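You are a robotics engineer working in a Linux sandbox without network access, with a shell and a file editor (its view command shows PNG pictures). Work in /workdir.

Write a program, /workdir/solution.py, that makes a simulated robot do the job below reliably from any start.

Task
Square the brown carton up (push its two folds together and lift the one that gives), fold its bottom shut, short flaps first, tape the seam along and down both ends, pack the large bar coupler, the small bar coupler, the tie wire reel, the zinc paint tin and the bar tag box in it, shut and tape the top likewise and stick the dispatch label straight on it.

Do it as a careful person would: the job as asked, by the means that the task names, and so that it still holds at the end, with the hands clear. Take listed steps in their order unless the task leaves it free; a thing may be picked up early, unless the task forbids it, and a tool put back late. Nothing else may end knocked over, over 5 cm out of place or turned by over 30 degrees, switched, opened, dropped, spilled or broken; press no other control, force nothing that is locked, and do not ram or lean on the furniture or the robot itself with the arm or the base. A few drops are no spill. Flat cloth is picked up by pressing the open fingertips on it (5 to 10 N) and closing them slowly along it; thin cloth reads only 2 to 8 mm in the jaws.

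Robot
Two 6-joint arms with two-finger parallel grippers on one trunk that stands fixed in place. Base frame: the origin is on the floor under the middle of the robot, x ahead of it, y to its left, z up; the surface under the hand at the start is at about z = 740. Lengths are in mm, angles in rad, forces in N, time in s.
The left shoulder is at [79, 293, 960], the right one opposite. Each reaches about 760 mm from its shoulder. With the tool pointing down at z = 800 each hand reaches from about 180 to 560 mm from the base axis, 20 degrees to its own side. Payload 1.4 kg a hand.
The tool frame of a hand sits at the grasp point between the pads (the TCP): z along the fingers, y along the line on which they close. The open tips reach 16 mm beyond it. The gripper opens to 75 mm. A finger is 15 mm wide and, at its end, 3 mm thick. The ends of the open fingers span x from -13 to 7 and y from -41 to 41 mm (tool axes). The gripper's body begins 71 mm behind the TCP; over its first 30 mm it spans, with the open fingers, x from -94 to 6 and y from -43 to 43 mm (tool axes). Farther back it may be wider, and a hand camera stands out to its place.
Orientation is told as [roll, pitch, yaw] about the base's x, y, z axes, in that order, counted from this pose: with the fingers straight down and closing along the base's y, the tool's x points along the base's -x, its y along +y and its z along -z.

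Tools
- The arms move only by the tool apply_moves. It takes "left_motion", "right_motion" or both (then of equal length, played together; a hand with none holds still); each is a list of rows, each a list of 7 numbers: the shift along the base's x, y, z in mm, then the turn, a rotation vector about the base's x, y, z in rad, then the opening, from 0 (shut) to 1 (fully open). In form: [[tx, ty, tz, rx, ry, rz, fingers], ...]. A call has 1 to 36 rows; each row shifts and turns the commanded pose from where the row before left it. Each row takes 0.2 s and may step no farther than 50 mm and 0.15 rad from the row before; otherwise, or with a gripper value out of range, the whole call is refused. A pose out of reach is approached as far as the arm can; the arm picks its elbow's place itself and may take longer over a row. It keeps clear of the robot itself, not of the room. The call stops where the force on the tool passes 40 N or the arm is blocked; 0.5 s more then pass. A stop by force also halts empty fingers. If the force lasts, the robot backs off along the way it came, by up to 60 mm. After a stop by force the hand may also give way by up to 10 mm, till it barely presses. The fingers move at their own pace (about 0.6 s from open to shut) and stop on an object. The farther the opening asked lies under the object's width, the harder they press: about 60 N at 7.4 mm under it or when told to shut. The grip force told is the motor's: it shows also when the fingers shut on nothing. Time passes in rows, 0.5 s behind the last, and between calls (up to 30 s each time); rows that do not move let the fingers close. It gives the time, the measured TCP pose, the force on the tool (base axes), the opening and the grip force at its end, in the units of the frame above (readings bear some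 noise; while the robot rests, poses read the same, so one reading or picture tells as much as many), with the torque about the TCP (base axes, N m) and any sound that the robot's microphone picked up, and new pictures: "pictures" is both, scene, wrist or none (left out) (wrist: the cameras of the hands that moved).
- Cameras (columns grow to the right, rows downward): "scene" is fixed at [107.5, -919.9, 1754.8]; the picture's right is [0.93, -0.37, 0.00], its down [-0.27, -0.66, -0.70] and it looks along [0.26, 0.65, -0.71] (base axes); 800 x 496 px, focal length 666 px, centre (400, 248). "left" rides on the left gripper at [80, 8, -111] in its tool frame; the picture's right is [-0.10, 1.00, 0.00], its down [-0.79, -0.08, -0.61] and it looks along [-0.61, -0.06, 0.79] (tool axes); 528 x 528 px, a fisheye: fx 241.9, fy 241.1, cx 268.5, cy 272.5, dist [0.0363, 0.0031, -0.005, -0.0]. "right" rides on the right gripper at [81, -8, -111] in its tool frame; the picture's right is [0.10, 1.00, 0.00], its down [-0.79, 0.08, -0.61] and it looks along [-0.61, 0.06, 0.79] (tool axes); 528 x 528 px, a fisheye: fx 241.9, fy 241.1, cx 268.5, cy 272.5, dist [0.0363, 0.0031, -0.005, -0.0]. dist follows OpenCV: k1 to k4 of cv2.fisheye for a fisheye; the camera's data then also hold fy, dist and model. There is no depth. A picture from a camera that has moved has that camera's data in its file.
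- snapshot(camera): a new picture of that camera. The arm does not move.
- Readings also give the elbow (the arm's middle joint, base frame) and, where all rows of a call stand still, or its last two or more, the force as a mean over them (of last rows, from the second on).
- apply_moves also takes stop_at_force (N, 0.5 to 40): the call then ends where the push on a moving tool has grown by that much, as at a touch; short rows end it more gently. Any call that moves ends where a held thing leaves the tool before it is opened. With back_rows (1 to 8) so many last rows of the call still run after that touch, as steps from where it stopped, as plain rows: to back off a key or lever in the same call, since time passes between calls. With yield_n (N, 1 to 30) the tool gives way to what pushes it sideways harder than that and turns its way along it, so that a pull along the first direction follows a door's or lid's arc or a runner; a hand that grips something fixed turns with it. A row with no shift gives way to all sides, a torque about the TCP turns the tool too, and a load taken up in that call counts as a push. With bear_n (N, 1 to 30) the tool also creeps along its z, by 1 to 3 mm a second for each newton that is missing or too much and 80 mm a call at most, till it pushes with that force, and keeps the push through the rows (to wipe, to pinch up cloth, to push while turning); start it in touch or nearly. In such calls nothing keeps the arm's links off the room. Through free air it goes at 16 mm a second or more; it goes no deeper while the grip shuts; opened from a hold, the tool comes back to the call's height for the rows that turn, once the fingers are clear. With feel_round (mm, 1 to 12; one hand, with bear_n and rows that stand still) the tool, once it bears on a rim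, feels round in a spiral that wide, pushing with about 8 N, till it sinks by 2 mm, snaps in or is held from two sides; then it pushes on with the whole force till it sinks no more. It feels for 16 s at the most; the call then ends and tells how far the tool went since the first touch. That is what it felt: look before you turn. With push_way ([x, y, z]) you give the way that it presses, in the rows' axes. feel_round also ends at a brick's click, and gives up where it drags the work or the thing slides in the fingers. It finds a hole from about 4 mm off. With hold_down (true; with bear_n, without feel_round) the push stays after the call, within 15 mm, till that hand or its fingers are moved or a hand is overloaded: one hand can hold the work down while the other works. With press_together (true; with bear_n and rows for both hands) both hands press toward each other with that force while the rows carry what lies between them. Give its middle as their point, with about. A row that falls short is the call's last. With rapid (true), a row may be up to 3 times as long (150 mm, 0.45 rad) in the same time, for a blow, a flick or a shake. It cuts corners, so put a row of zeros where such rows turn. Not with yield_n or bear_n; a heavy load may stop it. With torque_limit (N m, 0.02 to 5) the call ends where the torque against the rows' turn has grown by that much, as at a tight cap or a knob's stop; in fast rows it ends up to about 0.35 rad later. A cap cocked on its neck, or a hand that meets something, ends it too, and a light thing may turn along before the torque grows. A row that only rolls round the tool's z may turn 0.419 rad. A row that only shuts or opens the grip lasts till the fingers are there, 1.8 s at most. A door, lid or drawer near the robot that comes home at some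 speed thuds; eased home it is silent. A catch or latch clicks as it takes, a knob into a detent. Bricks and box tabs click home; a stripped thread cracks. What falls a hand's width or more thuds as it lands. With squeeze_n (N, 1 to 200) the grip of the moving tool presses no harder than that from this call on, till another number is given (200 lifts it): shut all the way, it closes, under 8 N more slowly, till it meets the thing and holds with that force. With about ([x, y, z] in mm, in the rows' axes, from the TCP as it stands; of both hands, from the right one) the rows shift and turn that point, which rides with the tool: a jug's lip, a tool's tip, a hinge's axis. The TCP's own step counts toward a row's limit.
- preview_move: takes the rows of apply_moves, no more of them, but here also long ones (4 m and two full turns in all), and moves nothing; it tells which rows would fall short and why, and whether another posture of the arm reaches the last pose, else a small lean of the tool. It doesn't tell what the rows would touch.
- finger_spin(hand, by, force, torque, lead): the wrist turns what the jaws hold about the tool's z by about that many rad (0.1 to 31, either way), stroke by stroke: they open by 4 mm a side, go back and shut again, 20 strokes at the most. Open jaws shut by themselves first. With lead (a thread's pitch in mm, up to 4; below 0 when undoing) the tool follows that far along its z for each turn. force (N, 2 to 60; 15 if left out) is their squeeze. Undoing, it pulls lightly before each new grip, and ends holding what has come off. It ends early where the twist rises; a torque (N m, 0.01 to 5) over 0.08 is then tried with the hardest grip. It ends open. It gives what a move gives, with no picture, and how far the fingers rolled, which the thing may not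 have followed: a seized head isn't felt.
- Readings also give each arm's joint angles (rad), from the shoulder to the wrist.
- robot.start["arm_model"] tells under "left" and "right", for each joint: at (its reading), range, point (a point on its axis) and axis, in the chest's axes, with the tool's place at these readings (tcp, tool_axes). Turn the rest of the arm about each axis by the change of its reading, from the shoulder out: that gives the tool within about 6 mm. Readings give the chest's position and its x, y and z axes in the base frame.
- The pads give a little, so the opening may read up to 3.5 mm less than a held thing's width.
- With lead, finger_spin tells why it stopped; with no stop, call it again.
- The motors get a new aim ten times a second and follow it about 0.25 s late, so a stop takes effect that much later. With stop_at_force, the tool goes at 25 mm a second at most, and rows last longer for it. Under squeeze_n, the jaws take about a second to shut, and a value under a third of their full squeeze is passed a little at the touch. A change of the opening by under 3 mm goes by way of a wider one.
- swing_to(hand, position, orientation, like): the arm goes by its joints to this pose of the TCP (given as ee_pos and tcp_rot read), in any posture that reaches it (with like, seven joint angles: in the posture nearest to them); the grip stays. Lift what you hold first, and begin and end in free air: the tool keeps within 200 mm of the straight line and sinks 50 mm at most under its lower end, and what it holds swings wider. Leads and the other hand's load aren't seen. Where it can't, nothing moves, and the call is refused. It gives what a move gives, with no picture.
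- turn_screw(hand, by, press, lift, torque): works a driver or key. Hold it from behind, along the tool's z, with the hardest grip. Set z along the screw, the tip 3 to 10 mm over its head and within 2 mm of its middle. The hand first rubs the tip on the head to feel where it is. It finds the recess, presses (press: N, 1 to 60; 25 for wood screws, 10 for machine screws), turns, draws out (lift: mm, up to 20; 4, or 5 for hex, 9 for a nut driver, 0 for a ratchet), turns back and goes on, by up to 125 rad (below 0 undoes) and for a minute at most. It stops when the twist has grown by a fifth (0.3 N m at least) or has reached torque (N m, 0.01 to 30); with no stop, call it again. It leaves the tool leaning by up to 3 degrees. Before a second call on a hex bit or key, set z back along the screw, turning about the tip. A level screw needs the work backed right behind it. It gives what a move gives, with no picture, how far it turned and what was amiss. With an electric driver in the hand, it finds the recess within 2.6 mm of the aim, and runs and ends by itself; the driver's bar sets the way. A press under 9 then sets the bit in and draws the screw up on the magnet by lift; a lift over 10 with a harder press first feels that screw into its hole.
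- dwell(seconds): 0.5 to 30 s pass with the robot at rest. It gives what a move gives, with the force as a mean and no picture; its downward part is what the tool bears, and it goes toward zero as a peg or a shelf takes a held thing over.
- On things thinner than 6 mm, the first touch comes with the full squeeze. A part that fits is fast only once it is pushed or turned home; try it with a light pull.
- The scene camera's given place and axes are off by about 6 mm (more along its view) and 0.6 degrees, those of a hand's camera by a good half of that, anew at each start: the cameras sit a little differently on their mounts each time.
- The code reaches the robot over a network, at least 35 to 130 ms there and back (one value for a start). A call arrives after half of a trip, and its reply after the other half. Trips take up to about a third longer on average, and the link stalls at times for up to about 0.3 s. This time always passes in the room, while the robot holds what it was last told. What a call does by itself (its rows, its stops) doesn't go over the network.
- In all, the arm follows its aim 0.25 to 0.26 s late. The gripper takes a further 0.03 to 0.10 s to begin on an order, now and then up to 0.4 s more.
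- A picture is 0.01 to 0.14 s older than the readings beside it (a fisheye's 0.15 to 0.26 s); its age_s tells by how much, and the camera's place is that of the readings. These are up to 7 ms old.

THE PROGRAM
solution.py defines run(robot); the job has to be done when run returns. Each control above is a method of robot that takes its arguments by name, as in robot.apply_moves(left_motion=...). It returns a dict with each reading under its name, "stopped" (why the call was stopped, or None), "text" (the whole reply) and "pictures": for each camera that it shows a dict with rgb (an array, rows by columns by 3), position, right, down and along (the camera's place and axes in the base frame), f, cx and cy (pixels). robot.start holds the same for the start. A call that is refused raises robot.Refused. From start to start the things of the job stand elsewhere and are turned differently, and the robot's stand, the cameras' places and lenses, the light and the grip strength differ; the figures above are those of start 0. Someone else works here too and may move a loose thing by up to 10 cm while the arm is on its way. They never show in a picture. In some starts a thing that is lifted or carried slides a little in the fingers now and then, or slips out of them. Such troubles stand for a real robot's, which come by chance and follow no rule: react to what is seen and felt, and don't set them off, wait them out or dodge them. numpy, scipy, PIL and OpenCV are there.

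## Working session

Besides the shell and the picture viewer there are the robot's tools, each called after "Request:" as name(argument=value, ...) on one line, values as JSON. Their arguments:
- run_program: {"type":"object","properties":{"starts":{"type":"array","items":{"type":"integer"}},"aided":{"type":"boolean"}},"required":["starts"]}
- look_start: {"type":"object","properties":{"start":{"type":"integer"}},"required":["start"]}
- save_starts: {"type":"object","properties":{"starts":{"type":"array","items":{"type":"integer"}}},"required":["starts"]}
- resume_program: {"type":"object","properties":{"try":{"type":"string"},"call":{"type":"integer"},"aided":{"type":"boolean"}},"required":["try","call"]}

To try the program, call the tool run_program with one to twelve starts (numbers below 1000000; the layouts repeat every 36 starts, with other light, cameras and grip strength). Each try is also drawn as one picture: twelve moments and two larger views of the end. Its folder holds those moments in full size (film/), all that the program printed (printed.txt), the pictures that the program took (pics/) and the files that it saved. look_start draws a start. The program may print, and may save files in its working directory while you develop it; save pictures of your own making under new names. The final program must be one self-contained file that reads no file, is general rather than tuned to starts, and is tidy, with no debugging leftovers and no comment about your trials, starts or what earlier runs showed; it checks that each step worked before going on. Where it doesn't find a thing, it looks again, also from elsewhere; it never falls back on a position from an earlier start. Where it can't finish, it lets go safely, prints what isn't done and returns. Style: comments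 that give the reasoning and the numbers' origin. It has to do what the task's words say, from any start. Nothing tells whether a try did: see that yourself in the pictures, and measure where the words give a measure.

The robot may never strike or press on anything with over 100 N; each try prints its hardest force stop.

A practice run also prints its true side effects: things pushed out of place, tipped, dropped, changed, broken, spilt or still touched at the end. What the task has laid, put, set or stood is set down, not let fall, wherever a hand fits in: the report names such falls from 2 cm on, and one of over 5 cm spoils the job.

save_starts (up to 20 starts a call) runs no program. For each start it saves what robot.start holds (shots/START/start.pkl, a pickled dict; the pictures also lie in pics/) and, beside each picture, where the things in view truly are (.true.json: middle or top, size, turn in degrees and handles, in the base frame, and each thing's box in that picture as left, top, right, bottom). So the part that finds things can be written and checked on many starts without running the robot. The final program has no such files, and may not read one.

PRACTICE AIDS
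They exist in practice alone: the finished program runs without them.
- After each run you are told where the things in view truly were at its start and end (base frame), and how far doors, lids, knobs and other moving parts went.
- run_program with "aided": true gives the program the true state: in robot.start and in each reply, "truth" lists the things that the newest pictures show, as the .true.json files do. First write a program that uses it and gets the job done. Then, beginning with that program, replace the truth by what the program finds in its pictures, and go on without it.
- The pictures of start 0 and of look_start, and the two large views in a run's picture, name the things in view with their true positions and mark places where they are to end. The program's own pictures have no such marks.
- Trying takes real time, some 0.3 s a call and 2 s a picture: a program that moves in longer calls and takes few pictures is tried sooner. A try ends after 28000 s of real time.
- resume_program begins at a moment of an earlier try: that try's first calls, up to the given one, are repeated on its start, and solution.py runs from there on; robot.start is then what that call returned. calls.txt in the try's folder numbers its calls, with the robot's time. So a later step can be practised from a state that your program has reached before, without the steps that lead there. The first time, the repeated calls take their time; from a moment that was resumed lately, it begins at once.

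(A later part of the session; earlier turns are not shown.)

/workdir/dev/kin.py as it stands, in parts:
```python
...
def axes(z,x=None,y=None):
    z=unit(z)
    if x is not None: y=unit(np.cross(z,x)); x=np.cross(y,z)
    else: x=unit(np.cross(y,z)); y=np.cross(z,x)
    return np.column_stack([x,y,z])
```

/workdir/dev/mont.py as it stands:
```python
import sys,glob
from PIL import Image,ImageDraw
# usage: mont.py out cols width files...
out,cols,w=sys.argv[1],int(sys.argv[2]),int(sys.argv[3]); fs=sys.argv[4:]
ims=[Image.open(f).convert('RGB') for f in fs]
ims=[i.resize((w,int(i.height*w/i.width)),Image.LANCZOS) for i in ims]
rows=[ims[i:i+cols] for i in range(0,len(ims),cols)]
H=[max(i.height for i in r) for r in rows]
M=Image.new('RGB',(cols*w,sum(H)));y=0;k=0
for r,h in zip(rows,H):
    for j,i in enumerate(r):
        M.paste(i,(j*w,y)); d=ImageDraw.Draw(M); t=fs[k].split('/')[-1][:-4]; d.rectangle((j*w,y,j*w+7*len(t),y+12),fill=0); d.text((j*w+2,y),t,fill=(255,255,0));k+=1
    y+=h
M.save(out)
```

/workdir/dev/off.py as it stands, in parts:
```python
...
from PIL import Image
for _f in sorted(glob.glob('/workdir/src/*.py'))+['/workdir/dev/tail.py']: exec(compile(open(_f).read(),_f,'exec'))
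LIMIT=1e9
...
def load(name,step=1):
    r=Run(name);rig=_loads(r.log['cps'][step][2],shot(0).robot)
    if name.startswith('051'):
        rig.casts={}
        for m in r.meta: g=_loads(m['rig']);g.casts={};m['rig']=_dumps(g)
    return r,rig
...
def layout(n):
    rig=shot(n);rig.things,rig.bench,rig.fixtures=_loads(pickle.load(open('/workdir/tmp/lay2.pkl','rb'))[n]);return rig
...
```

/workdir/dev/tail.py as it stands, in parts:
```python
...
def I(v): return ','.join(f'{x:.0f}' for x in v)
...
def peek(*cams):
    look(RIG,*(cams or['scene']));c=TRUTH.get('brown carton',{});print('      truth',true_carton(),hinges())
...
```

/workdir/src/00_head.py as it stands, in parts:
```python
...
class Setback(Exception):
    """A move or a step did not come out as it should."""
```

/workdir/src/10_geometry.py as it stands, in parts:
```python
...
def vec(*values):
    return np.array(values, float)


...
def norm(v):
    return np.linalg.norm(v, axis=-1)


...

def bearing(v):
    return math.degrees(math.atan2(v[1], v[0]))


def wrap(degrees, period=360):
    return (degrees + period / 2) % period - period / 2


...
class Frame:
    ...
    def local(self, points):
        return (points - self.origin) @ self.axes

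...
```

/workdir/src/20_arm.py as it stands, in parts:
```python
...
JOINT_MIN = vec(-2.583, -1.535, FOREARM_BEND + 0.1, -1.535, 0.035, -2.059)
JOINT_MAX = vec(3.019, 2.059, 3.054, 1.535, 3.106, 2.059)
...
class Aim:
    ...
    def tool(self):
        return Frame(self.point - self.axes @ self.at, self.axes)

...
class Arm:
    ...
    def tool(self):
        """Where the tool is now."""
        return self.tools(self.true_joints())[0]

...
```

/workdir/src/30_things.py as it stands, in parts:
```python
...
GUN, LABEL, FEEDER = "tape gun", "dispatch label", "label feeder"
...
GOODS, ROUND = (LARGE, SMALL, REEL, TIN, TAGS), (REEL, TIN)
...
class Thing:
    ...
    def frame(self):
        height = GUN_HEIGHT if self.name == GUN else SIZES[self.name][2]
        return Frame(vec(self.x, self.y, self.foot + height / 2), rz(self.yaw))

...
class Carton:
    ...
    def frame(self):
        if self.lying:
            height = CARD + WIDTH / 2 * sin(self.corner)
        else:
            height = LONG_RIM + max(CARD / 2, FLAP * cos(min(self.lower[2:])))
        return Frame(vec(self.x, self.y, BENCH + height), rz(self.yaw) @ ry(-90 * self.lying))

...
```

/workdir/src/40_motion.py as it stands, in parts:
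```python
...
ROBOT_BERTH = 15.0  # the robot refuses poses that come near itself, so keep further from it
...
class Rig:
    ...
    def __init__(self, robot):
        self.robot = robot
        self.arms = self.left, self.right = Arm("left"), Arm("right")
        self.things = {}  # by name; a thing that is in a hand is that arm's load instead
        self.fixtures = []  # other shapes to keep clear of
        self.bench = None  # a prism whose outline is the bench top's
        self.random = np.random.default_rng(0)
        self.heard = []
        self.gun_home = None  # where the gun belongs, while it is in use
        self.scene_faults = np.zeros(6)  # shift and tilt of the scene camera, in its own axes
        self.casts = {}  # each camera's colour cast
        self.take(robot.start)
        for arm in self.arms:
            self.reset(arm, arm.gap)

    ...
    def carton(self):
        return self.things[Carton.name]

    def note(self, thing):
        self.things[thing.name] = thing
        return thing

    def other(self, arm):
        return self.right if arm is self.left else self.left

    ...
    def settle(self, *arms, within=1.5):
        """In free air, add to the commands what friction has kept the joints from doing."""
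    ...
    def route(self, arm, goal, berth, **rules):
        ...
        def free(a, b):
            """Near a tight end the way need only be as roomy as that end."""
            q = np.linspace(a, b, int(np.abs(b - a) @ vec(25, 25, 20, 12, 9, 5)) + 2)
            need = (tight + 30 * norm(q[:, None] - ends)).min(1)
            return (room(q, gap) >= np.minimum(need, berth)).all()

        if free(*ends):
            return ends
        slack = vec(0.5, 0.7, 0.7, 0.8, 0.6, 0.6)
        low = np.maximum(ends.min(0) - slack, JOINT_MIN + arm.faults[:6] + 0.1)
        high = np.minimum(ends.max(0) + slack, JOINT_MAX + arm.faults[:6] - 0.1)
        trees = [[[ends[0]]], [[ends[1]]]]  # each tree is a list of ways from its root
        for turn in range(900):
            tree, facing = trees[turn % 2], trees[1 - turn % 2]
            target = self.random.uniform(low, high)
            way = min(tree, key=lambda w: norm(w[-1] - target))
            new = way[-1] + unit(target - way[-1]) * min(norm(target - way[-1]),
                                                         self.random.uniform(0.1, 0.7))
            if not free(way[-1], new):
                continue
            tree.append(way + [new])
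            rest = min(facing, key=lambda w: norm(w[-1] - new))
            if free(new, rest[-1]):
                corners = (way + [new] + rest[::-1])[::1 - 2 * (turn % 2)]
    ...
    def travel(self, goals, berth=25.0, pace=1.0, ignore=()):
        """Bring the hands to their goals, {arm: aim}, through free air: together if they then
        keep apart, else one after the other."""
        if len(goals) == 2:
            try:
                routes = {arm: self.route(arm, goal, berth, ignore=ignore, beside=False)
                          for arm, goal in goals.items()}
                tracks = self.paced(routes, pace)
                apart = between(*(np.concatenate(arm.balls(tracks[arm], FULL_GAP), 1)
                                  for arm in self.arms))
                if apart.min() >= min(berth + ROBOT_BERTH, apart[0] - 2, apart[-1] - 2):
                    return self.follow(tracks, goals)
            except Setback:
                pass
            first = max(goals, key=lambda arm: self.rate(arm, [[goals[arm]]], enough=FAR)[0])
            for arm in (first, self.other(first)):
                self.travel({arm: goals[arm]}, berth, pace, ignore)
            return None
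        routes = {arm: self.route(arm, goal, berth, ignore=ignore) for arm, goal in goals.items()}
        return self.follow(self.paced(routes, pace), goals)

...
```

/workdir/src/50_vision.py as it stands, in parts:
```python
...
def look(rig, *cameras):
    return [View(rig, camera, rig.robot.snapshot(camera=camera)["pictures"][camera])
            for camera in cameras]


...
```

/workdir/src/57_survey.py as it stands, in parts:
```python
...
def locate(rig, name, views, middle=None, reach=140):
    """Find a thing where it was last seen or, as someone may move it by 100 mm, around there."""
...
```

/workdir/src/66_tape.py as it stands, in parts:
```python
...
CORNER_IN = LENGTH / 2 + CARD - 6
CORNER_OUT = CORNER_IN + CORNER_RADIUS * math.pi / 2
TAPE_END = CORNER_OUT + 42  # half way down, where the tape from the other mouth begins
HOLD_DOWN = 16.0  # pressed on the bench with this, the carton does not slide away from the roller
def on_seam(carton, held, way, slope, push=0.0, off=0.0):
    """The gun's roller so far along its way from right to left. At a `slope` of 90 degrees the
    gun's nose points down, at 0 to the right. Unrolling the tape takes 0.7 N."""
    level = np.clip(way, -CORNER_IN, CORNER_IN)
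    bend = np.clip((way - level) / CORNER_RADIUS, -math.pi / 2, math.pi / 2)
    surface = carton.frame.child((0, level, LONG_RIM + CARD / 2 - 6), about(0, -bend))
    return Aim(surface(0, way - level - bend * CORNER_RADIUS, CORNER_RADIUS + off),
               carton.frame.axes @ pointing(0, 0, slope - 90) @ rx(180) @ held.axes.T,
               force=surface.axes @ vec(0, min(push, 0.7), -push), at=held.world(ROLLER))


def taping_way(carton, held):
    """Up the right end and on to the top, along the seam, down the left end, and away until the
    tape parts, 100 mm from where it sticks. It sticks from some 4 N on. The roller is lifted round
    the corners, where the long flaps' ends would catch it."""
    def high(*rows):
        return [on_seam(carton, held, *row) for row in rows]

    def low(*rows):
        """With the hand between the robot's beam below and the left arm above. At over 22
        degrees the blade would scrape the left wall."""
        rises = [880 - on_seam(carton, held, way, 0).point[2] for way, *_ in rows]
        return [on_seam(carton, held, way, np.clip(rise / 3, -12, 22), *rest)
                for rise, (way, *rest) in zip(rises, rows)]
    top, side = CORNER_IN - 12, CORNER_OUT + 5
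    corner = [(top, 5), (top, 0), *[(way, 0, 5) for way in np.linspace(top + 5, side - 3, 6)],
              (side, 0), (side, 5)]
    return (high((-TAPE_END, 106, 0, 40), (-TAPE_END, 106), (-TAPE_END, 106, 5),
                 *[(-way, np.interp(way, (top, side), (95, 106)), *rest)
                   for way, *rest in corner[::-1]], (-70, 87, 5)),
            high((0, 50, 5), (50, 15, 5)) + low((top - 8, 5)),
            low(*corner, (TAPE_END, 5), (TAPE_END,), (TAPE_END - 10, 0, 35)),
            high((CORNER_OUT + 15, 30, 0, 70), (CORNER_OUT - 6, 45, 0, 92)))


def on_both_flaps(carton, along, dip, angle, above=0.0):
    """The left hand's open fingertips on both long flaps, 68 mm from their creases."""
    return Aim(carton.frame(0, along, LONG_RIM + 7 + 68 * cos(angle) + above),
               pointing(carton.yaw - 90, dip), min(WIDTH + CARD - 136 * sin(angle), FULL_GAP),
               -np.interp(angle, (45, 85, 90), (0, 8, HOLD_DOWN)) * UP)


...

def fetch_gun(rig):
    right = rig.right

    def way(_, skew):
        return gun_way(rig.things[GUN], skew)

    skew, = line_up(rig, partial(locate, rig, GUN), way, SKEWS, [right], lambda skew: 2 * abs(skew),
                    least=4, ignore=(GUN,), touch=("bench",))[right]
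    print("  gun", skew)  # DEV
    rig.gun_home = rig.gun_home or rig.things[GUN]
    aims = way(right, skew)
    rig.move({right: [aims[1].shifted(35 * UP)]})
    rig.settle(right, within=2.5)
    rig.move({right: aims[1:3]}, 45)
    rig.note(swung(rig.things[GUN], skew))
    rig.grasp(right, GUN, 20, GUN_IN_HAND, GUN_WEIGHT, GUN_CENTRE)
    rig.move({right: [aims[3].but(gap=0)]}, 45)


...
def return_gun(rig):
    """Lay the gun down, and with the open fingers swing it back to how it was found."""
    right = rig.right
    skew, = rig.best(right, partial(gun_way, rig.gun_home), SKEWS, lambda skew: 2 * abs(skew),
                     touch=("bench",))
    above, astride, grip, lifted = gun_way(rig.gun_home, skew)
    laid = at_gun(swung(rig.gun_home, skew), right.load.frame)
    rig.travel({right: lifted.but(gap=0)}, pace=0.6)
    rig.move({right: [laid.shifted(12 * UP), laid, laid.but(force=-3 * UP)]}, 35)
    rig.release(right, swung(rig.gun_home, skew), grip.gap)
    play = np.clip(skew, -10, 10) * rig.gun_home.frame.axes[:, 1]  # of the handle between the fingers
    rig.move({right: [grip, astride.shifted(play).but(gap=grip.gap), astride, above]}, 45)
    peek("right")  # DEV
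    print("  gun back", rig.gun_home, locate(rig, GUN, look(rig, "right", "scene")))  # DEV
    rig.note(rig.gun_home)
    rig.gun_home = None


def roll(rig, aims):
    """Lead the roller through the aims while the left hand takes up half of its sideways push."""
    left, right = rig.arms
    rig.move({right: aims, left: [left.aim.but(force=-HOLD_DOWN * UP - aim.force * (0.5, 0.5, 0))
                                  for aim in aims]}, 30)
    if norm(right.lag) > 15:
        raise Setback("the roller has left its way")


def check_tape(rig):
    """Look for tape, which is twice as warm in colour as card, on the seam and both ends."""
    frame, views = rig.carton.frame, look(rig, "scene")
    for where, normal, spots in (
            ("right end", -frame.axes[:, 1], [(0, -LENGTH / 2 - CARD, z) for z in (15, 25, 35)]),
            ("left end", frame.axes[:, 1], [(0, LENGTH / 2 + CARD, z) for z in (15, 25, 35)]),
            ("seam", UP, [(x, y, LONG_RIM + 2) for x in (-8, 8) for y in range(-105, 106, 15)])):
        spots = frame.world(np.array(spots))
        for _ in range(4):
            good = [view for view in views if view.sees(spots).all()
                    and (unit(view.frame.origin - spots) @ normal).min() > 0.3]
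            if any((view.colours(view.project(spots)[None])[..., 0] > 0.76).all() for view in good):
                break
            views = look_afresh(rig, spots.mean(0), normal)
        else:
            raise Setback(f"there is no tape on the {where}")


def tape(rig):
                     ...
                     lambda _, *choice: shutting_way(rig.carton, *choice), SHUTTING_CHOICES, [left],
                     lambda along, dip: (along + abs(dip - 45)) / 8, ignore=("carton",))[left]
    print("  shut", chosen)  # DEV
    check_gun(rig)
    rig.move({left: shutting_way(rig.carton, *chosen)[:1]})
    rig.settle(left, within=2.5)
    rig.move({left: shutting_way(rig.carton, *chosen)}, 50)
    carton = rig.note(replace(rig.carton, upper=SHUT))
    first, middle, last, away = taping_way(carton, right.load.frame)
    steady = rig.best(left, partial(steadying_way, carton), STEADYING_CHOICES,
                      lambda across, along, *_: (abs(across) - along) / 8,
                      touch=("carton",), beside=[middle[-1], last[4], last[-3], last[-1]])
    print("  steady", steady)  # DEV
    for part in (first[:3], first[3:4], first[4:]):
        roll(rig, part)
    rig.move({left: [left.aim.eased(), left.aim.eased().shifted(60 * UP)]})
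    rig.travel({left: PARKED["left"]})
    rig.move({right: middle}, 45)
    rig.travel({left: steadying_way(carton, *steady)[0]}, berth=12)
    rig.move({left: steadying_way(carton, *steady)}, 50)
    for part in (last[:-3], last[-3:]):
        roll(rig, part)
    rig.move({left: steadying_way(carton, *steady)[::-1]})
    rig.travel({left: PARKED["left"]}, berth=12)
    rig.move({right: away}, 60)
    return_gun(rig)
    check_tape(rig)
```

View /workdir/start0/pics/000_scene.png

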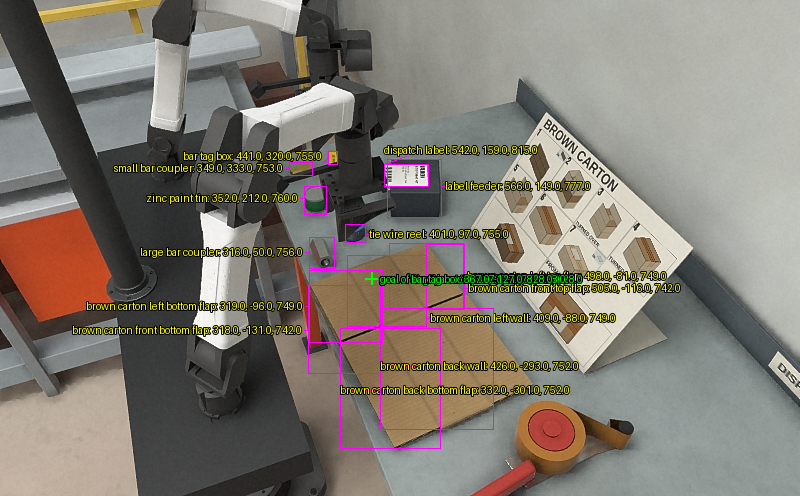

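```bash
cd /workdir; cat dev/p24.py dev/p25.py; ls runs | tr '\n' ' '; cat runs/077_start2/out.txt | cut -c1-220; python3 - <<'E'
import json
T=json.load(open('/workdir/shots/2/pics/000_scene.true.json'))
for t in (T if isinstance(T,list) else T['things']):
    if 'label' in t['name'] or 'gun' in t['name']: print(t)
E
```

```text
def lab(d,*c):
    d.snap(*c); t=d.T.get('dispatch label',{}); print('    label',{k:v for k,v in t.items() if k not in('name','box','size')})
def exp(d):
    R=axes([0,-cs(35),-sn(35)],x=[1,0,0])
    RR=Rz(45)@Ry(-25)@DOWN
    d.play({'right':d.jline('right',at([420,-330,790],RR),RR,0)})
    d.play({'left':d.jline('left',at([460,-140,880],R),R,0)});lab(d,'left','right')
    mv(d,[wp([460,-140,830],R)],v=8);lab(d,'left')
    mv(d,[wp([460,-125,800],R)],v=5);lab(d,'left')
    mv(d,[wp([460,-110,775],R)],v=5);lab(d,'left')
    mv(d,[wp([460,-105,760],R)],v=5);lab(d,'left','right')
    mv(d,[wp([460,-95,760],R)],v=5);lab(d,'left')
    mv(d,None,[wp([460,-170,790],RR),wp([460,-170,756],RR),wp([460,-170,752],RR,(0,0,-4))],v=10);lab(d,'left')
    mv(d,[wp([460,-95,765],R,g=.2)]*3);lab(d,'left')
    mv(d,[wp([460,-60,780],R,g=.2)],v=5);lab(d,'left')
    mv(d,[wp([460,-40,820],R,g=.2)],v=8);lab(d,'left')
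    mv(d,None,[wp([460,-170,790],RR)],v=10);lab(d,'left')
    mv(d,None,[wp([460,-95,790],RR),wp([460,-95,756],RR),wp([460,-95,750],RR,(0,0,-4))],v=10);lab(d,'left')
    mv(d,None,[wp([460,-95,790],RR),wp([420,-230,830],RR)],v=10);lab(d,'left','right')
def exp(d):
    t0=time.time()
    z=np.array([cs(40),sn(40),0]); ax=np.array([560,-60,930.])
    def pose(r):
        R=axes(z,x=[0,0,-1])@Rz(r); return ax+44.1*R[:,0],R
    mid=ax-z*90
    v=unit([.5,-.6,-.62]);RL=axes(v,x=[0,0,-1])@Ry(12);cam=mid-v*290
    d.jgo('right',*pose(-110),1)
    d.play({'left':d.jline('left',cam-RL@np.array([80,8,-111.]),RL,0)})
    for g,rs in((1,np.linspace(-110,110,8)),(0,np.linspace(110,-110,8))):
        for r in rs:
            d.play({'right':d.jline('right',*pose(r),g)+[(*pose(r),g,Z6)]*3});d.snap('left')
    print('wall',t0,time.time(),RL.T@unit(mid-cam))
003_start4 004_start4 005_start4 006_start11 006_start34 006_start4 006_start5 007_start4 008_start4 009_start4 010_start4 011_start4 012_start4 013_start4 014_start4 015_start4 016_start4 017_start4 018_start4 019_start4 020_start4 021_start4 022_start4 023_start4 024_start4 025_start4 026_start4 027_start4 028_start4 029_start4 030_start4 031_start4 032_start4 033_start4 034_start4 035_start4 036_start4 037_start4 038_start4 039_start4 040_start4 041_start4 042_start4 043_start4 044_start4 045_start4 046_start4 047_start4 048_start4 049_start4 050_start4 050_start40 050_start76 051_start0 051_start1 051_start2 051_start3 052_start0 052_start16 052_start21 052_start9 053_start21 054_start16 054_start2 054_start21 055_start2 056_start2 057_start2 058_start2 059_start2 060_start2 061_start2 062_start2 063_start2 064_start2 065_start2 066_start2 067_start2 068_start2 069_start2 070_start2 071_start2 072_start2 073_start2 074_start2 075_start2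 076_start2 077_start2 == 8 tape top call 360 t 651.5 pics 0 cpu 1 wall 0
  search tape gun 0.59 0.71 115 [-2.3  2.4  1.1]
  gun 14
  grasp tape gun 21.9 of 20
  match 0.85 0.95 319 [ 465.7 -136.1    4.8   90.7   90.    90.    40.5   41.6] [-3.8 -2.1  0.3  0.3]
  shut (30, 45)
  in hand [-1.5 -1.5  1. ] 0.8604651162790697
  steady (-30, 40, -60, 65, -60)
@ -0,-174,4
@ -2,-135,4
   ** 379  {'heard': 'rip'}
@ -1,-132,6 rip
   ** 380  {'heard': 'snap, rip'}
@ -1,-132,11 snap, rip
@ -1,-131,17
   ** 382  {'heard': 'rip'}
@ -0,-131,23 rip
@ -0,-131,30
@ -0,-132,35
   ** 385  {'heard': 'rip'}
@ -0,-131,41 rip
@ 0,-137,41
@ -2,-140,41
@ -1,-138,52
@ -1,-133,59
@ 0,-126,66
@ 1,-117,70
@ 0,-109,69
@ 3,-103,69
   ** 394  {'heard': 'rip'}
@ 4,-104,70 rip
   ** 395  {'heard': 'rip'}
@ 4,-98,70 rip
@ 4,-92,70
@ 2,-85,70
@ 3,-80,70
   ** 399  {'heard': 'rip'}
@ 2,-74,70 rip
@ 4,-67,70
   ** 403  {'heard': 'rip'}
@ 4,-58,70 rip
@ 3,-51,70
@ 3,-43,70
   ** 406  {'heard': 'rip'}
@ 3,-38,70 rip
@ 4,-30,70
@ 2,-22,69
   ** 409  {'heard': 'rip'}
@ 4,-17,69 rip
@ 2,-10,69
@ 1,-2,68
@ 2,3,68
   ** 413  {'heard': 'rip'}
@ 2,9,67 rip
@ 2,17,67
@ 1,23,67
   ** 416  {'heard': 'rip'}
@ 1,27,66 rip
@ 1,34,66
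@ 1,41,66
   ** 419  {'heard': 'rip'}
@ 0,46,66 rip
@ -0,53,65
@ 0,60,65
   ** 422  {'heard': 'rip'}
@ 0,67,65 rip
@ 1,73,65
@ 0,80,65
   ** 425  {'heard': 'rip'}
@ 1,85,65 rip
@ 0,93,65
@ 1,101,65
   ** 430  {'heard': 'rip'}
@ 1,104,64 rip
@ 1,108,64
@ -0,107,66
@ 0,110,70
@ 1,119,72
@ -0,129,66
@ -0,136,62
@ -2,141,54
@ -1,141,41
@ -0,136,37
   ** 440  {'heard': 'rip'}
@ -1,134,35 rip
@ -1,134,34
@ -1,134,28
@ -1,134,17
   ** 444  {'heard': 'rip'}
@ -2,134,13 rip
@ -2,134,8
@ -1,134,4
   ** 447  {'heard': 'snap, rip'}
@ 0,136,-0 snap, rip
@ -0,173,13
   ** 451  {'heard': 'snap'}
   ** 452 stopped in row 36 (right hand): the arm was blocked; the commanded pose is now the measured one {'stops so far': 1, 'stopped in row 36 (right hand)': 'the arm was blocked; the commanded pose is now the measured
SETBACK stopped in row 36 (right hand): the arm was blocked; the commanded pose is now the measured one ['tape:2097', 'return_gun:2027', 'travel:835', 'follow:856', '_play2:2339', 'play:697', 'send:715']
 452  l at 390,291,1240 lag 0,0,0 0,0,0 F 0,-1,1 gap 0.0
 452  r at 681,60,1002 lag 0,0,0 0,0,0 F -0,0,-4 gap 21.8
      truth 467,-138,5,90 bbf=90? fbf=90? lbf=90? rbf=90 btf=90 ftf=90 ltf=90 rtf=90 bw=90 lw=90 rw=90
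{'name': 'dispatch label', 'centre': [555.0, 70.0, 815.0], 'size': [76.0, 114.0, 0.0], 'yaw': -90.0, 'tilt': 0, 'foot_top_z': [814.0, 816.0], 'box': [276, 231, 335, 291]}
```

```bash
cd /workdir; cat dev/p23.py; for r in 047 048; do ls runs/${r}_start4; cat runs/${r}_start4/out.txt 2>/dev/null | cut -c1-200 || cat runs/${r}_start4/printed.txt; done; ls runs/048_start4/pics | grep png | tr '\n' ' '
```

```text
def lab(d,*c):
    d.snap(*c); t=d.T.get('dispatch label',{}); print('    label',{k:v for k,v in t.items() if k not in('name','box')})
def exp(d):
    R=axes([cs(14),0,-sn(14)],x=[0,1,0])
    RR=Rz(55)@Ry(-35)@DOWN
    d.play({'left':d.jline('left',at([500,70,900],R),R,.3),'right':d.jline('right',at([520,-90,800],RR),RR,1)});lab(d,'left','right')
    mv(d,[wp([525,70,817],R,g=.3)]);lab(d,'left','right')
    mv(d,[wp([566,70,816],R,g=.3)],v=8);lab(d,'left','right')
    mv(d,[wp([566,70,816],R,g=0)]*5);lab(d,'left','right');print(d.o['left_finger_gap'],d.o['left_finger_force'])
    mv(d,[wp([545,70,822],R)],v=4);lab(d,'left','right')
    mv(d,[wp([500,70,835],R)],v=5);lab(d,'left','right')
    mv(d,[wp([460,70,860],R)],v=5);lab(d,'left','right')
    mv(d,[wp([520,70,920],R)],v=10);lab(d,'left','right','scene')
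calls.txt
film
film.png
log.pkl
out.txt
pics
printed.txt
solution.py
1  l tip 502,70,901 e 2,-0,1 -0,0,-0 F -1,0,1 gap 22.5
1  r tip 521,-89,801 e 1,1,1 0,-0,-0 F 0,0,1
    label {'centre': [605.0, 70.0, 815.0], 'size': [76.0, 114.0, 0.0], 'yaw': -90.0, 'tilt': 0, 'foot_top_z': [814.0, 816.0]}
4  l tip 525,72,818 e 0,2,1 -0,0,0 F -0,0,1 gap 22.5
    label {'centre': [605.0, 70.0, 815.0], 'size': [76.0, 114.0, 0.0], 'yaw': -90.0, 'tilt': 0, 'foot_top_z': [814.0, 816.0]}
7  l tip 566,69,819 e -0,-1,3 -0,-0,0 F -1,0,1 gap 22.5
    label {'centre': [605.0, 70.0, 816.0], 'size': [76.0, 114.0, 0.0], 'yaw': -90.0, 'tilt': 0, 'foot_top_z': [815.0, 817.0]}
10  l tip 566,69,817 e -0,-1,1 -0,0,0 F -1,1,1 gap 0.3
    label {'centre': [606.0, 70.0, 821.0], 'size': [76.0, 114.0, 0.0], 'yaw': -90.0, 'tilt': 1, 'foot_top_z': [815.0, 826.0]}
0.3 50.9
13  l tip 547,70,819 e 2,0,-3 0,0,-0 F 1,-0,-1 gap 0.3
    label {'centre': [588.0, 73.0, 821.0], 'size': [76.0, 114.0, 0.0], 'yaw': -90.0, 'tilt': 2, 'foot_top_z': [815.0, 827.0]}
16  l tip 501,70,830 e 1,-0,-5 1,0,-0 F 1,-1,-0 gap 0.3
    label {'centre': [542.0, 72.0, 826.0], 'size': [76.0, 114.0, 0.0], 'yaw': -90.0, 'tilt': 12, 'foot_top_z': [815.0, 838.0]}
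19  l tip 462,69,858 e 2,-1,-2 0,0,-0 F 0,-0,-1 gap 0.3
    label {'centre': [497.0, 71.0, 840.0], 'size': [76.0, 114.0, 0.0], 'yaw': -90.0, 'tilt': 29, 'foot_top_z': [816.0, 865.0]}
22  l tip 519,72,916 e -1,1,-4 0,0,0 F 0,0,-0 gap 0.3
    label {'centre': [553.0, 71.0, 899.0], 'size': [76.0, 114.0, 0.0], 'yaw': -90.0, 'tilt': 30, 'foot_top_z': [873.0, 924.0]}
calls.txt
film
film.png
log.pkl
out.txt
pics
printed.txt
solution.py
26  r tip 421,-331,787 e 1,-1,-3 0,-0,0 F -1,-1,-0
!! margin  left -0.12142543743714374 [ 0.7  0.7  1.6  0.1  0.9 -2.2]
   ** None {'left hand out of reach, approached as far as the arm can': 'row 15 (row 15: joint 6 at its end (1 is at the shoulder); short by 12.0 mm and 0.105 rad)'}
27  l tip 482,-126,874 e 20,14,-5 2,-3,11 F 1,-0,0 gap 0.3
    label {'centre': [487.0, -153.0, 844.0], 'yaw': -169.0, 'tilt': 49, 'foot_top_z': [801.0, 887.0]}
!! margin  left -0.12142543743714374 [ 0.7  0.8  1.7 -0.1  0.9 -2.2]
   ** None {'left hand out of reach, approached as far as the arm can': 'row 2 (row 2: joint 6 at its end (1 is at the shoulder); short by 6.0 mm and 0.035 rad)'}
30  l tip 478,-128,866 e 16,12,36 2,-1,10 F 0,1,-0 gap 0.3
    label {'centre': [482.0, -154.0, 835.0], 'yaw': -169.0, 'tilt': 49, 'foot_top_z': [793.0, 877.0]}
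!! margin  left -0.14635376068832118 [ 0.7  0.9  1.7 -0.1  0.9 -2.2]
   ** None {'left hand out of reach, approached as far as the arm can': 'row 3 (row 3: joint 6 at its end (1 is at the shoulder); short by 6.0 mm and 0.017 rad)'}
32  l tip 476,-130,860 e 14,-5,60 1,-2,9 F 0,1,-0 gap 0.3
    label {'centre': [480.0, -157.0, 830.0], 'yaw': -170.0, 'tilt': 48, 'foot_top_z': [788.0, 871.0]}
!! margin  left -0.17312449948482644 [ 0.6  0.9  1.8 -0.2  0.8 -2.2]
   ** None {'left hand out of reach, approached as far as the arm can': 'row 4 (row 4: joint 6 at its end (1 is at the shoulder); short by 6.0 mm and 0.017 rad)'}
34  l tip 473,-130,845 e 10,-20,70 1,-1,9 F 1,0,-0 gap 0.3
    label {'centre': [475.0, -157.0, 815.0], 'yaw': -171.0, 'tilt': 48, 'foot_top_z': [774.0, 856.0]}
!! margin  left -0.1824863596668962 [ 0.6  0.9  1.8 -0.2  0.8 -2.2]
   ** None {'left hand out of reach, approached as far as the arm can': 'row 4 (row 4: joint 6 at its end (1 is at the shoulder); short by 6.0 mm and 0.017 rad)'}
36  l tip 467,-129,833 e 5,-24,73 0,-0,8 F -0,0,0 gap 0.3
    label {'centre': [469.0, -157.0, 803.0], 'yaw': -172.0, 'tilt': 48, 'foot_top_z': [763.0, 843.0]}
!! margin  left -0.20190679805474288 [ 0.6  0.9  1.8 -0.3  0.8 -2.3]
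   ** None {'left hand out of reach, approached as far as the arm can': 'row 3 (row 3: joint 6 at its end (1 is at the shoulder); short by 7.0 mm and 0.017 rad)'}
39  l tip 465,-127,824 e 3,-32,64 -0,0,7 F 2,-1,-1 gap 0.3
    label {'centre': [466.0, -154.0, 794.0], 'yaw': -172.0, 'tilt': 47, 'foot_top_z': [754.0, 834.0]}
41  r tip 464,-169,761 e 4,1,9 1,-1,0 F -0,0,6
    label {'centre': [465.0, -148.0, 791.0], 'yaw': -172.0, 'tilt': 74, 'foot_top_z': [753.0, 830.0]}
!! margin  left -0.20190679805474288 [ 0.6  0.9  1.8 -0.2  0.8 -2.3]
   ** None {'left hand out of reach, approached as far as the arm can': 'row 1 (row 1: joint 6 at its end (1 is at the shoulder); short by 9.0 mm and 0.035 rad)'}
43  l tip 464,-122,815 e 2,-27,50 -0,1,8 F -0,-0,0 gap 15.3
    label {'centre': [465.0, -151.0, 785.0], 'yaw': -171.0, 'tilt': 48, 'foot_top_z': [751.0, 818.0]}
!! margin  left -0.2779331465036816 [ 0.5  0.8  1.9 -0.2  0.8 -2.3]
   ** None {'left hand out of reach, approached as far as the arm can': 'row 2 (row 2: joint 6 at its end (1 is at the shoulder); short by 6.0 mm and 0.017 rad)'}
45  l tip 463,-120,813 e 2,-60,33 -0,1,8 F -0,0,1 gap 15.3
    label {'centre': [464.0, -150.0, 784.0], 'yaw': -171.0, 'tilt': 46, 'foot_top_z': [751.0, 816.0]}
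!! margin  left -0.3277142051468136 [ 0.5  0.7  1.9 -0.1  0.8 -2.4]
   ** None {'left hand out of reach, approached as far as the arm can': 'row 2 (row 2: joint 6 at its end (1 is at the shoulder); short by 8.0 mm and 0.035 rad)'}
47  l tip 461,-113,807 e -1,-73,-13 -0,1,8 F 1,-0,0 gap 15.3
    label {'centre': [464.0, -145.0, 781.0], 'yaw': -171.0, 'tilt': 40, 'foot_top_z': [751.0, 811.0]}
49  r tip 459,-170,788 e -1,0,-2 0,0,0 F 2,0,0
    label {'centre': [463.0, -146.0, 781.0], 'yaw': -171.0, 'tilt': 40, 'foot_top_z': [752.0, 811.0]}
51  r tip 466,-107,752 e 6,-11,2 -1,-1,-2 F -0,-2,5
    label {'centre': [460.0, -131.0, 751.0], 'yaw': -171.0, 'tilt': 2, 'foot_top_z': [749.0, 754.0]}
53  r tip 420,-230,831 e -0,0,1 -0,-0,-0 F 0,-0,-0
    label {'centre': [460.0, -131.0, 751.0], 'yaw': -171.0, 'tilt': 2, 'foot_top_z': [749.0, 754.0]}
030_scene.png 034_left.png 035_right.png 037_left.png 039_left.png 041_left.png 044_left.png 045_right.png 047_left.png 050_left.png 052_left.png 054_left.png 056_left.png 058_left.png 061_left.png 063_left.png 064_right.png 
```

```bash
cd /workdir; ls runs/047_start4/pics | grep png | tr '\n' ' '; P=runs/047_start4/pics; Q=runs/048_start4/pics; python3 dev/mont.py tmp/a.png 4 330 $P/005_left.png $P/011_left.png $P/012_right.png $P/023_left.png $P/024_right.png $Q/045_right.png $Q/063_left.png $Q/064_right.png 2>&1 | tail -1
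```

```text
000_left.png 000_right.png 000_scene.png 003_left.png 004_right.png 006_left.png 007_right.png 009_left.png 010_right.png 013_left.png 014_right.png 016_left.png 017_right.png 019_left.png 021_right.png 023_left.png 024_right.png 027_left.png 028_right.png 029_scene.png FileNotFoundError: [Errno 2] No such file or directory: 'runs/047_start4/pics/005_left.png'
```

```bash
cd /workdir; P=runs/047_start4/pics; Q=runs/048_start4/pics; python3 dev/mont.py tmp/a.png 4 330 $P/006_left.png $P/010_right.png $P/014_right.png $P/024_right.png $P/027_left.png $Q/045_right.png $Q/063_left.png $Q/064_right.png 2>&1 | tail -1
```

```text
(no output)
```

View /workdir/tmp/a.png

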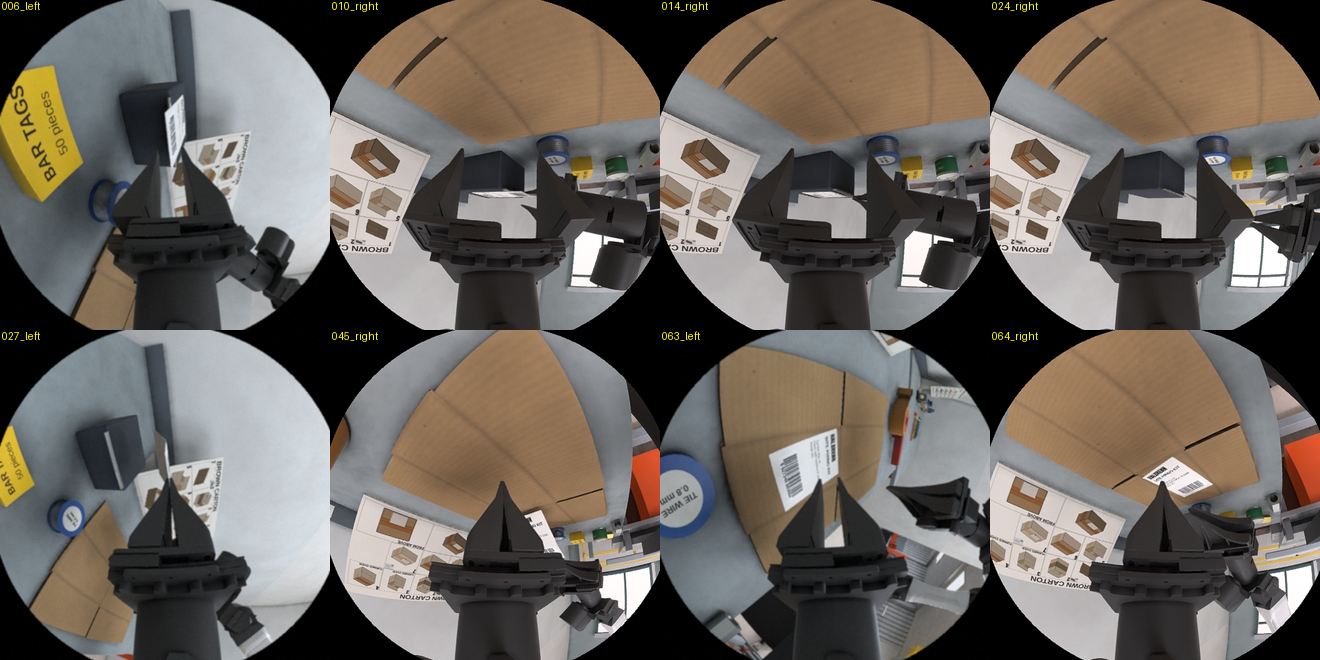

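```bash
cd /workdir; tail -8 runs/077_start2/calls.txt | cut -c1-600; cat runs/077_start2/printed.txt | tail -5 | cut -c1-500
```

```text
448 771.8 s apply_moves
449 774.0 s apply_moves
450 777.4 s apply_moves
451 779.9 s apply_moves
452 789.0 s apply_moves
453 789.2 s snapshot
454 789.3 s snapshot
455 789.4 s snapshot
```

```bash
cd /workdir; python3 - <<'E'
import re
def sub(f,a,b):
    s=open(f).read();assert s.count(a)==1,(f,a,s.count(a));open(f,'w').write(s.replace(a,b))
f='src/66_tape.py'
sub(f,"TAPE_END = CORNER_OUT + 42  # half way down, where the tape from the other mouth begins","TAPE_END = CORNER_OUT + 39  # nearly half way down, where the tape from the other mouth ends")
sub(f,"gun's nose points down, at 0 to the right. Unrolling the tape takes 0.7 N.","gun's nose points down, at 0 to the right.")
sub(f,"force=surface.axes @ vec(0, min(push, 0.7), -push)","force=-push * surface.axes[:, 2]")
s=open(f).read()
a=s.index("    top, side = CORNER_IN - 12");b=s.index("def on_both_flaps")
s=s[:a]+'''    top, side = CORNER_IN - 8, CORNER_OUT + 4
    corner = [(top, 0), *[(way, 0, 5) for way in np.linspace(top + 5, side - 3, 6)], (side, 0, 4)]
    return (high((-TAPE_END, 106, 0, 40), (-TAPE_END, 106, 0, 6)),
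            high((-TAPE_END, 106), (-TAPE_END, 106, 5), (-side + 3, 106, 5),
                 *[(-way, np.interp(way, (top, side), (95, 106)), 0, 5) for way, *_ in corner[::-1]]),
            high((-top, 95), (-top, 95, 5), (-70, 87, 5)),
            high((0, 50, 5), (50, 15, 5)) + low((top - 10, 5)),
            low((top + 2, 5), *corner),
            low((side,), (side, 5), (TAPE_END, 5), (TAPE_END,), (TAPE_END - 10, 0, 35)),
            high((CORNER_OUT + 15, 30, 0, 70), (CORNER_OUT - 6, 45, 0, 92)))


'''+s[b:]
open(f,'w').write(s)
sub(f,'''    if norm(right.lag) > 15:
        raise Setback("the roller has left its way")''','''    if not aims[-1].force.any():
        rig.settle(right)
    if norm(right.lag) > 15:
        raise Setback("the roller has left its way")
    print("  roller", I(rig.carton.frame.local(right.tool(*right.aim.at))), rig.heard[-1:])  # DEV''')
sub(f,"    first, middle, last, away = taping_way(carton, right.load.frame)","    *first, middle, corner, end, away = taping_way(carton, right.load.frame)")
sub(f,"beside=[middle[-1], last[4], last[-3], last[-1]])","beside=[middle[-1], corner[4], end[2], end[-1]])")
sub(f,"    for part in (first[:3], first[3:4], first[4:]):","    for part in first:")
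sub(f,"    for part in (last[:-3], last[-3:]):","    for part in (corner, end):")
sub(f,"for z in (15, 25, 35)]),\n            (\"left end\"","for z in (22, 32, 42)]),\n            (\"left end\"")
sub(f,"for z in (15, 25, 35)]),","for z in (22, 32, 42)]),")
sub(f,"range(-105, 106, 15)","range(-112, 113, 14)")
sub(f,"    rig.gun_home = rig.gun_home or rig.things[GUN]\n","""    if rig.gun_home is None or apart(known, rig.things[GUN]) > 30:  # then someone else has put it there
        rig.gun_home = rig.things[GUN]
""")
sub(f,'''def fetch_gun(rig):
    right = rig.right
''','''def fetch_gun(rig):
    right, known = rig.right, rig.things[GUN]
''')
sub(f,'''    peek("right")  # DEV
    print("  gun back", rig.gun_home, locate(rig, GUN, look(rig, "right", "scene")))  # DEV
    rig.note(rig.gun_home)
    rig.gun_home = None
''','''    gun = locate(rig, GUN, look(rig, "right", "scene"))
    print("  gun back", I([apart(gun, rig.gun_home), gun.yaw - rig.gun_home.yaw]))  # DEV
    if apart(gun, rig.gun_home) > 38 or abs(wrap(gun.yaw - rig.gun_home.yaw)) > 22:
        raise Setback("the gun is not back in its place")
''')
sub('src/10_geometry.py','''def bearing(v):
    return math.degrees(math.atan2(v[1], v[0]))
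''','''def apart(one, other):
    return math.hypot(one.x - other.x, one.y - other.y)
''')
f='src/40_motion.py'
sub(f,"self.gun_home = None  # where the gun belongs, while it is in use","self.gun_home = None  # where the gun was found")
sub(f,'''        slack = vec(0.5, 0.7, 0.7, 0.8, 0.6, 0.6)
        low = np.maximum(ends.min(0) - slack, JOINT_MIN + arm.faults[:6] + 0.1)
        high = np.minimum(ends.max(0) + slack, JOINT_MAX + arm.faults[:6] - 0.1)
''','')
sub(f,'''            target = self.random.uniform(low, high)
''','''            slack = vec(0.5, 0.7, 0.7, 0.8, 0.6, 0.6) * min(0.2 + turn / 150, 1.2)  # short ways first
            target = self.random.uniform(
                *np.clip([ends.min(0) - slack, ends.max(0) + slack],
                         JOINT_MIN + arm.faults[:6] + 0.1, JOINT_MAX + arm.faults[:6] - 0.1))
''')
s=open(f).read().replace("apart = between","gaps = between").replace("if apart.min() >= min(berth + ROBOT_BERTH, apart[0] - 2, apart[-1] - 2)","if gaps.min() >= min(berth + ROBOT_BERTH, gaps[0] - 2, gaps[-1] - 2)").replace("                                  for arm in self.arms))\n                if gaps","                                 for arm in self.arms))\n                if gaps");open(f,'w').write(s)
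E
grep -n "bearing" src/*.py; cat > dev/sub.py <<'E'
def sub(f,a,b):
    f='/workdir/src/'+[x for x in __import__('os').listdir('/workdir/src') if x.startswith(str(f))][0] if not str(f).endswith('.py') else f
    s=open(f).read();assert s.count(a)==1,(f,a,s.count(a));open(f,'w').write(s.replace(a,b))
def cut(f,a,b,new):
    f='/workdir/src/'+[x for x in __import__('os').listdir('/workdir/src') if x.startswith(str(f))][0] if not str(f).endswith('.py') else f
    s=open(f).read();assert s.count(a)==1,(f,a,s.count(a));i=s.index(a);j=s.index(b,i) if b else len(s);open(f,'w').write(s[:i]+new+s[j:])
E
python3 - <<'E'
exec(open('/workdir/dev/off.py').read())
for n in range(36):
    rig=layout(n);f=rig.things[FEEDER];c=rig.carton;g=rig.things[GUN];b=rig.bench
    print(n,'feeder',I([f.x,f.y,f.yaw]),'carton',I([c.x,c.y,c.yaw]),'gun',I([g.x,g.y,g.yaw]),'board',I(rig.fixtures[0].frame(-30,0,-150)[:2]) if rig.fixtures else None, ' '.join(I([rig.things[k].x,rig.things[k].y]) for k in GOODS))
E
```

```text
0 feeder 566,149,-202 carton 419,-208,5 gun 417,-553,10 board 653,-202 316,50 349,333 401,97 352,212 441,320
1 feeder 524,66,-179 carton 360,-230,0 gun 313,-608,10 board 611,-244 269,209 284,15 209,97 369,62 432,258
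2 feeder 583,73,179 carton 410,-230,0 gun 370,-599,10 board 674,-240 311,214 423,61 285,31 405,250 418,147
3 feeder 546,167,175 carton 360,-124,-32 gun 321,-500,10 board 626,-131 218,175 581,314 248,307 321,162 336,385
4 feeder 631,70,-180 carton 460,-230,0 gun 421,-601,10 board 727,-238 297,89 340,220 488,22 362,138 444,137
5 feeder 575,70,-180 carton 410,-230,0 gun 366,-605,10 board 663,-236 305,55 471,259 402,46 314,213 495,185
6 feeder 723,178,-189 carton 499,-155,23 gun 471,-501,10 board 772,-138 445,153 460,305 570,206 380,327 568,358
7 feeder 649,62,179 carton 404,-277,-8 gun 424,-602,9 board 730,-240 336,155 408,38 490,29 476,197 585,210
8 feeder 436,-224,-223 carton 184,-435,-53 gun -143,-560,-35 board 328,-521 489,40 368,57 324,-150 366,-65 590,-106
9 feeder 651,132,-167 carton 462,-251,19 gun 473,-601,10 board 776,-243 399,248 370,178 531,45 559,254 496,137
10 feeder 583,122,-179 carton 410,-180,0 gun 376,-551,10 board 676,-189 442,321 438,67 411,173 296,297 525,269
11 feeder 581,220,-180 carton 362,-119,1 gun 375,-444,10 board 657,-70 326,168 289,383 422,185 367,331 528,410
12 feeder 637,30,157 carton 461,-284,31 gun 410,-597,9 board 718,-243 507,86 515,177 338,209 373,125 627,271
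13 feeder 681,220,-180 carton 502,-107,-11 gun 474,-451,10 board 770,-88 510,200 362,367 454,408 481,311 691,343
14 feeder 560,197,-216 carton 371,-125,-2 gun 366,-451,10 board 670,-87 302,194 373,301 429,221 364,414 488,429
15 feeder 684,125,-180 carton 484,-218,-5 gun 474,-547,10 board 778,-181 424,140 558,76 505,217 557,306 555,148
16 feeder 688,68,180 carton 510,-230,0 gun 476,-604,10 board 782,-237 389,222 512,241 694,-44 548,68 632,194
17 feeder 633,165,-176 carton 415,-123,0 gun 417,-508,10 board 722,-152 378,158 351,269 483,128 517,214 624,327
18 feeder 531,-290,-225 carton 199,-382,-45 gun -87,-626,-34 board 385,-575 353,-6 634,-94 414,-146 429,40 599,-149
19 feeder 611,180,169 carton 465,-176,15 gun 430,-505,10 board 734,-129 462,94 345,95 476,176 376,344 457,269
20 feeder 618,247,171 carton 451,-108,31 gun 417,-448,9 board 722,-88 368,233 488,297 453,393 365,364 579,437
21 feeder 631,70,-180 carton 460,-230,0 gun 421,-600,10 board 724,-238 342,81 526,136 451,119 421,209 527,251
22 feeder 568,99,148 carton 383,-212,-6 gun 367,-554,10 board 669,-190 278,78 362,233 443,173 652,246 276,245
23 feeder 578,115,-191 carton 411,-188,-18 gun 363,-549,10 board 662,-178 363,290 371,204 549,304 324,113 283,261
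24 feeder 718,142,151 carton 477,-223,21 gun 462,-542,10 board 762,-176 383,50 410,164 460,323 521,208 527,113
25 feeder 662,112,-184 carton 435,-231,-18 gun 424,-606,10 board 725,-238 312,76 373,93 507,42 386,228 495,199
26 feeder 636,113,-175 carton 466,-262,29 gun 420,-600,10 board 730,-240 413,114 419,290 336,30 496,162 591,280
27 feeder 679,212,167 carton 510,-80,0 gun 468,-450,11 board 770,-88 508,304 502,407 510,205 401,370 638,380
28 feeder 681,71,180 carton 510,-230,0 gun 469,-601,10 board 778,-240 549,44 352,221 686,-37 645,239 532,242
29 feeder 612,12,-184 carton 561,-289,22 gun 478,-601,10 board 781,-237 466,48 410,271 377,-55 414,167 537,201
30 feeder 673,70,167 carton 440,-278,-2 gun 420,-601,9 board 730,-240 346,283 326,168 412,61 527,118 453,240
31 feeder 616,244,-177 carton 534,-91,16 gun 424,-455,10 board 709,-86 332,313 422,301 423,410 515,441 463,189
32 feeder 574,205,-179 carton 392,-138,32 gun 364,-497,9 board 666,-144 263,195 361,141 448,210 333,336 520,325
33 feeder 581,154,-201 carton 337,-151,7 gun 374,-510,10 board 675,-139 426,397 594,301 444,238 322,359 341,163
34 feeder 631,220,-180 carton 460,-80,0 gun 431,-454,10 board 728,-85 442,289 358,170 460,205 416,371 529,401
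35 feeder 630,230,-181 carton 458,-87,6 gun 427,-449,10 board 726,-88 343,280 525,170 444,195 420,415 609,403
```

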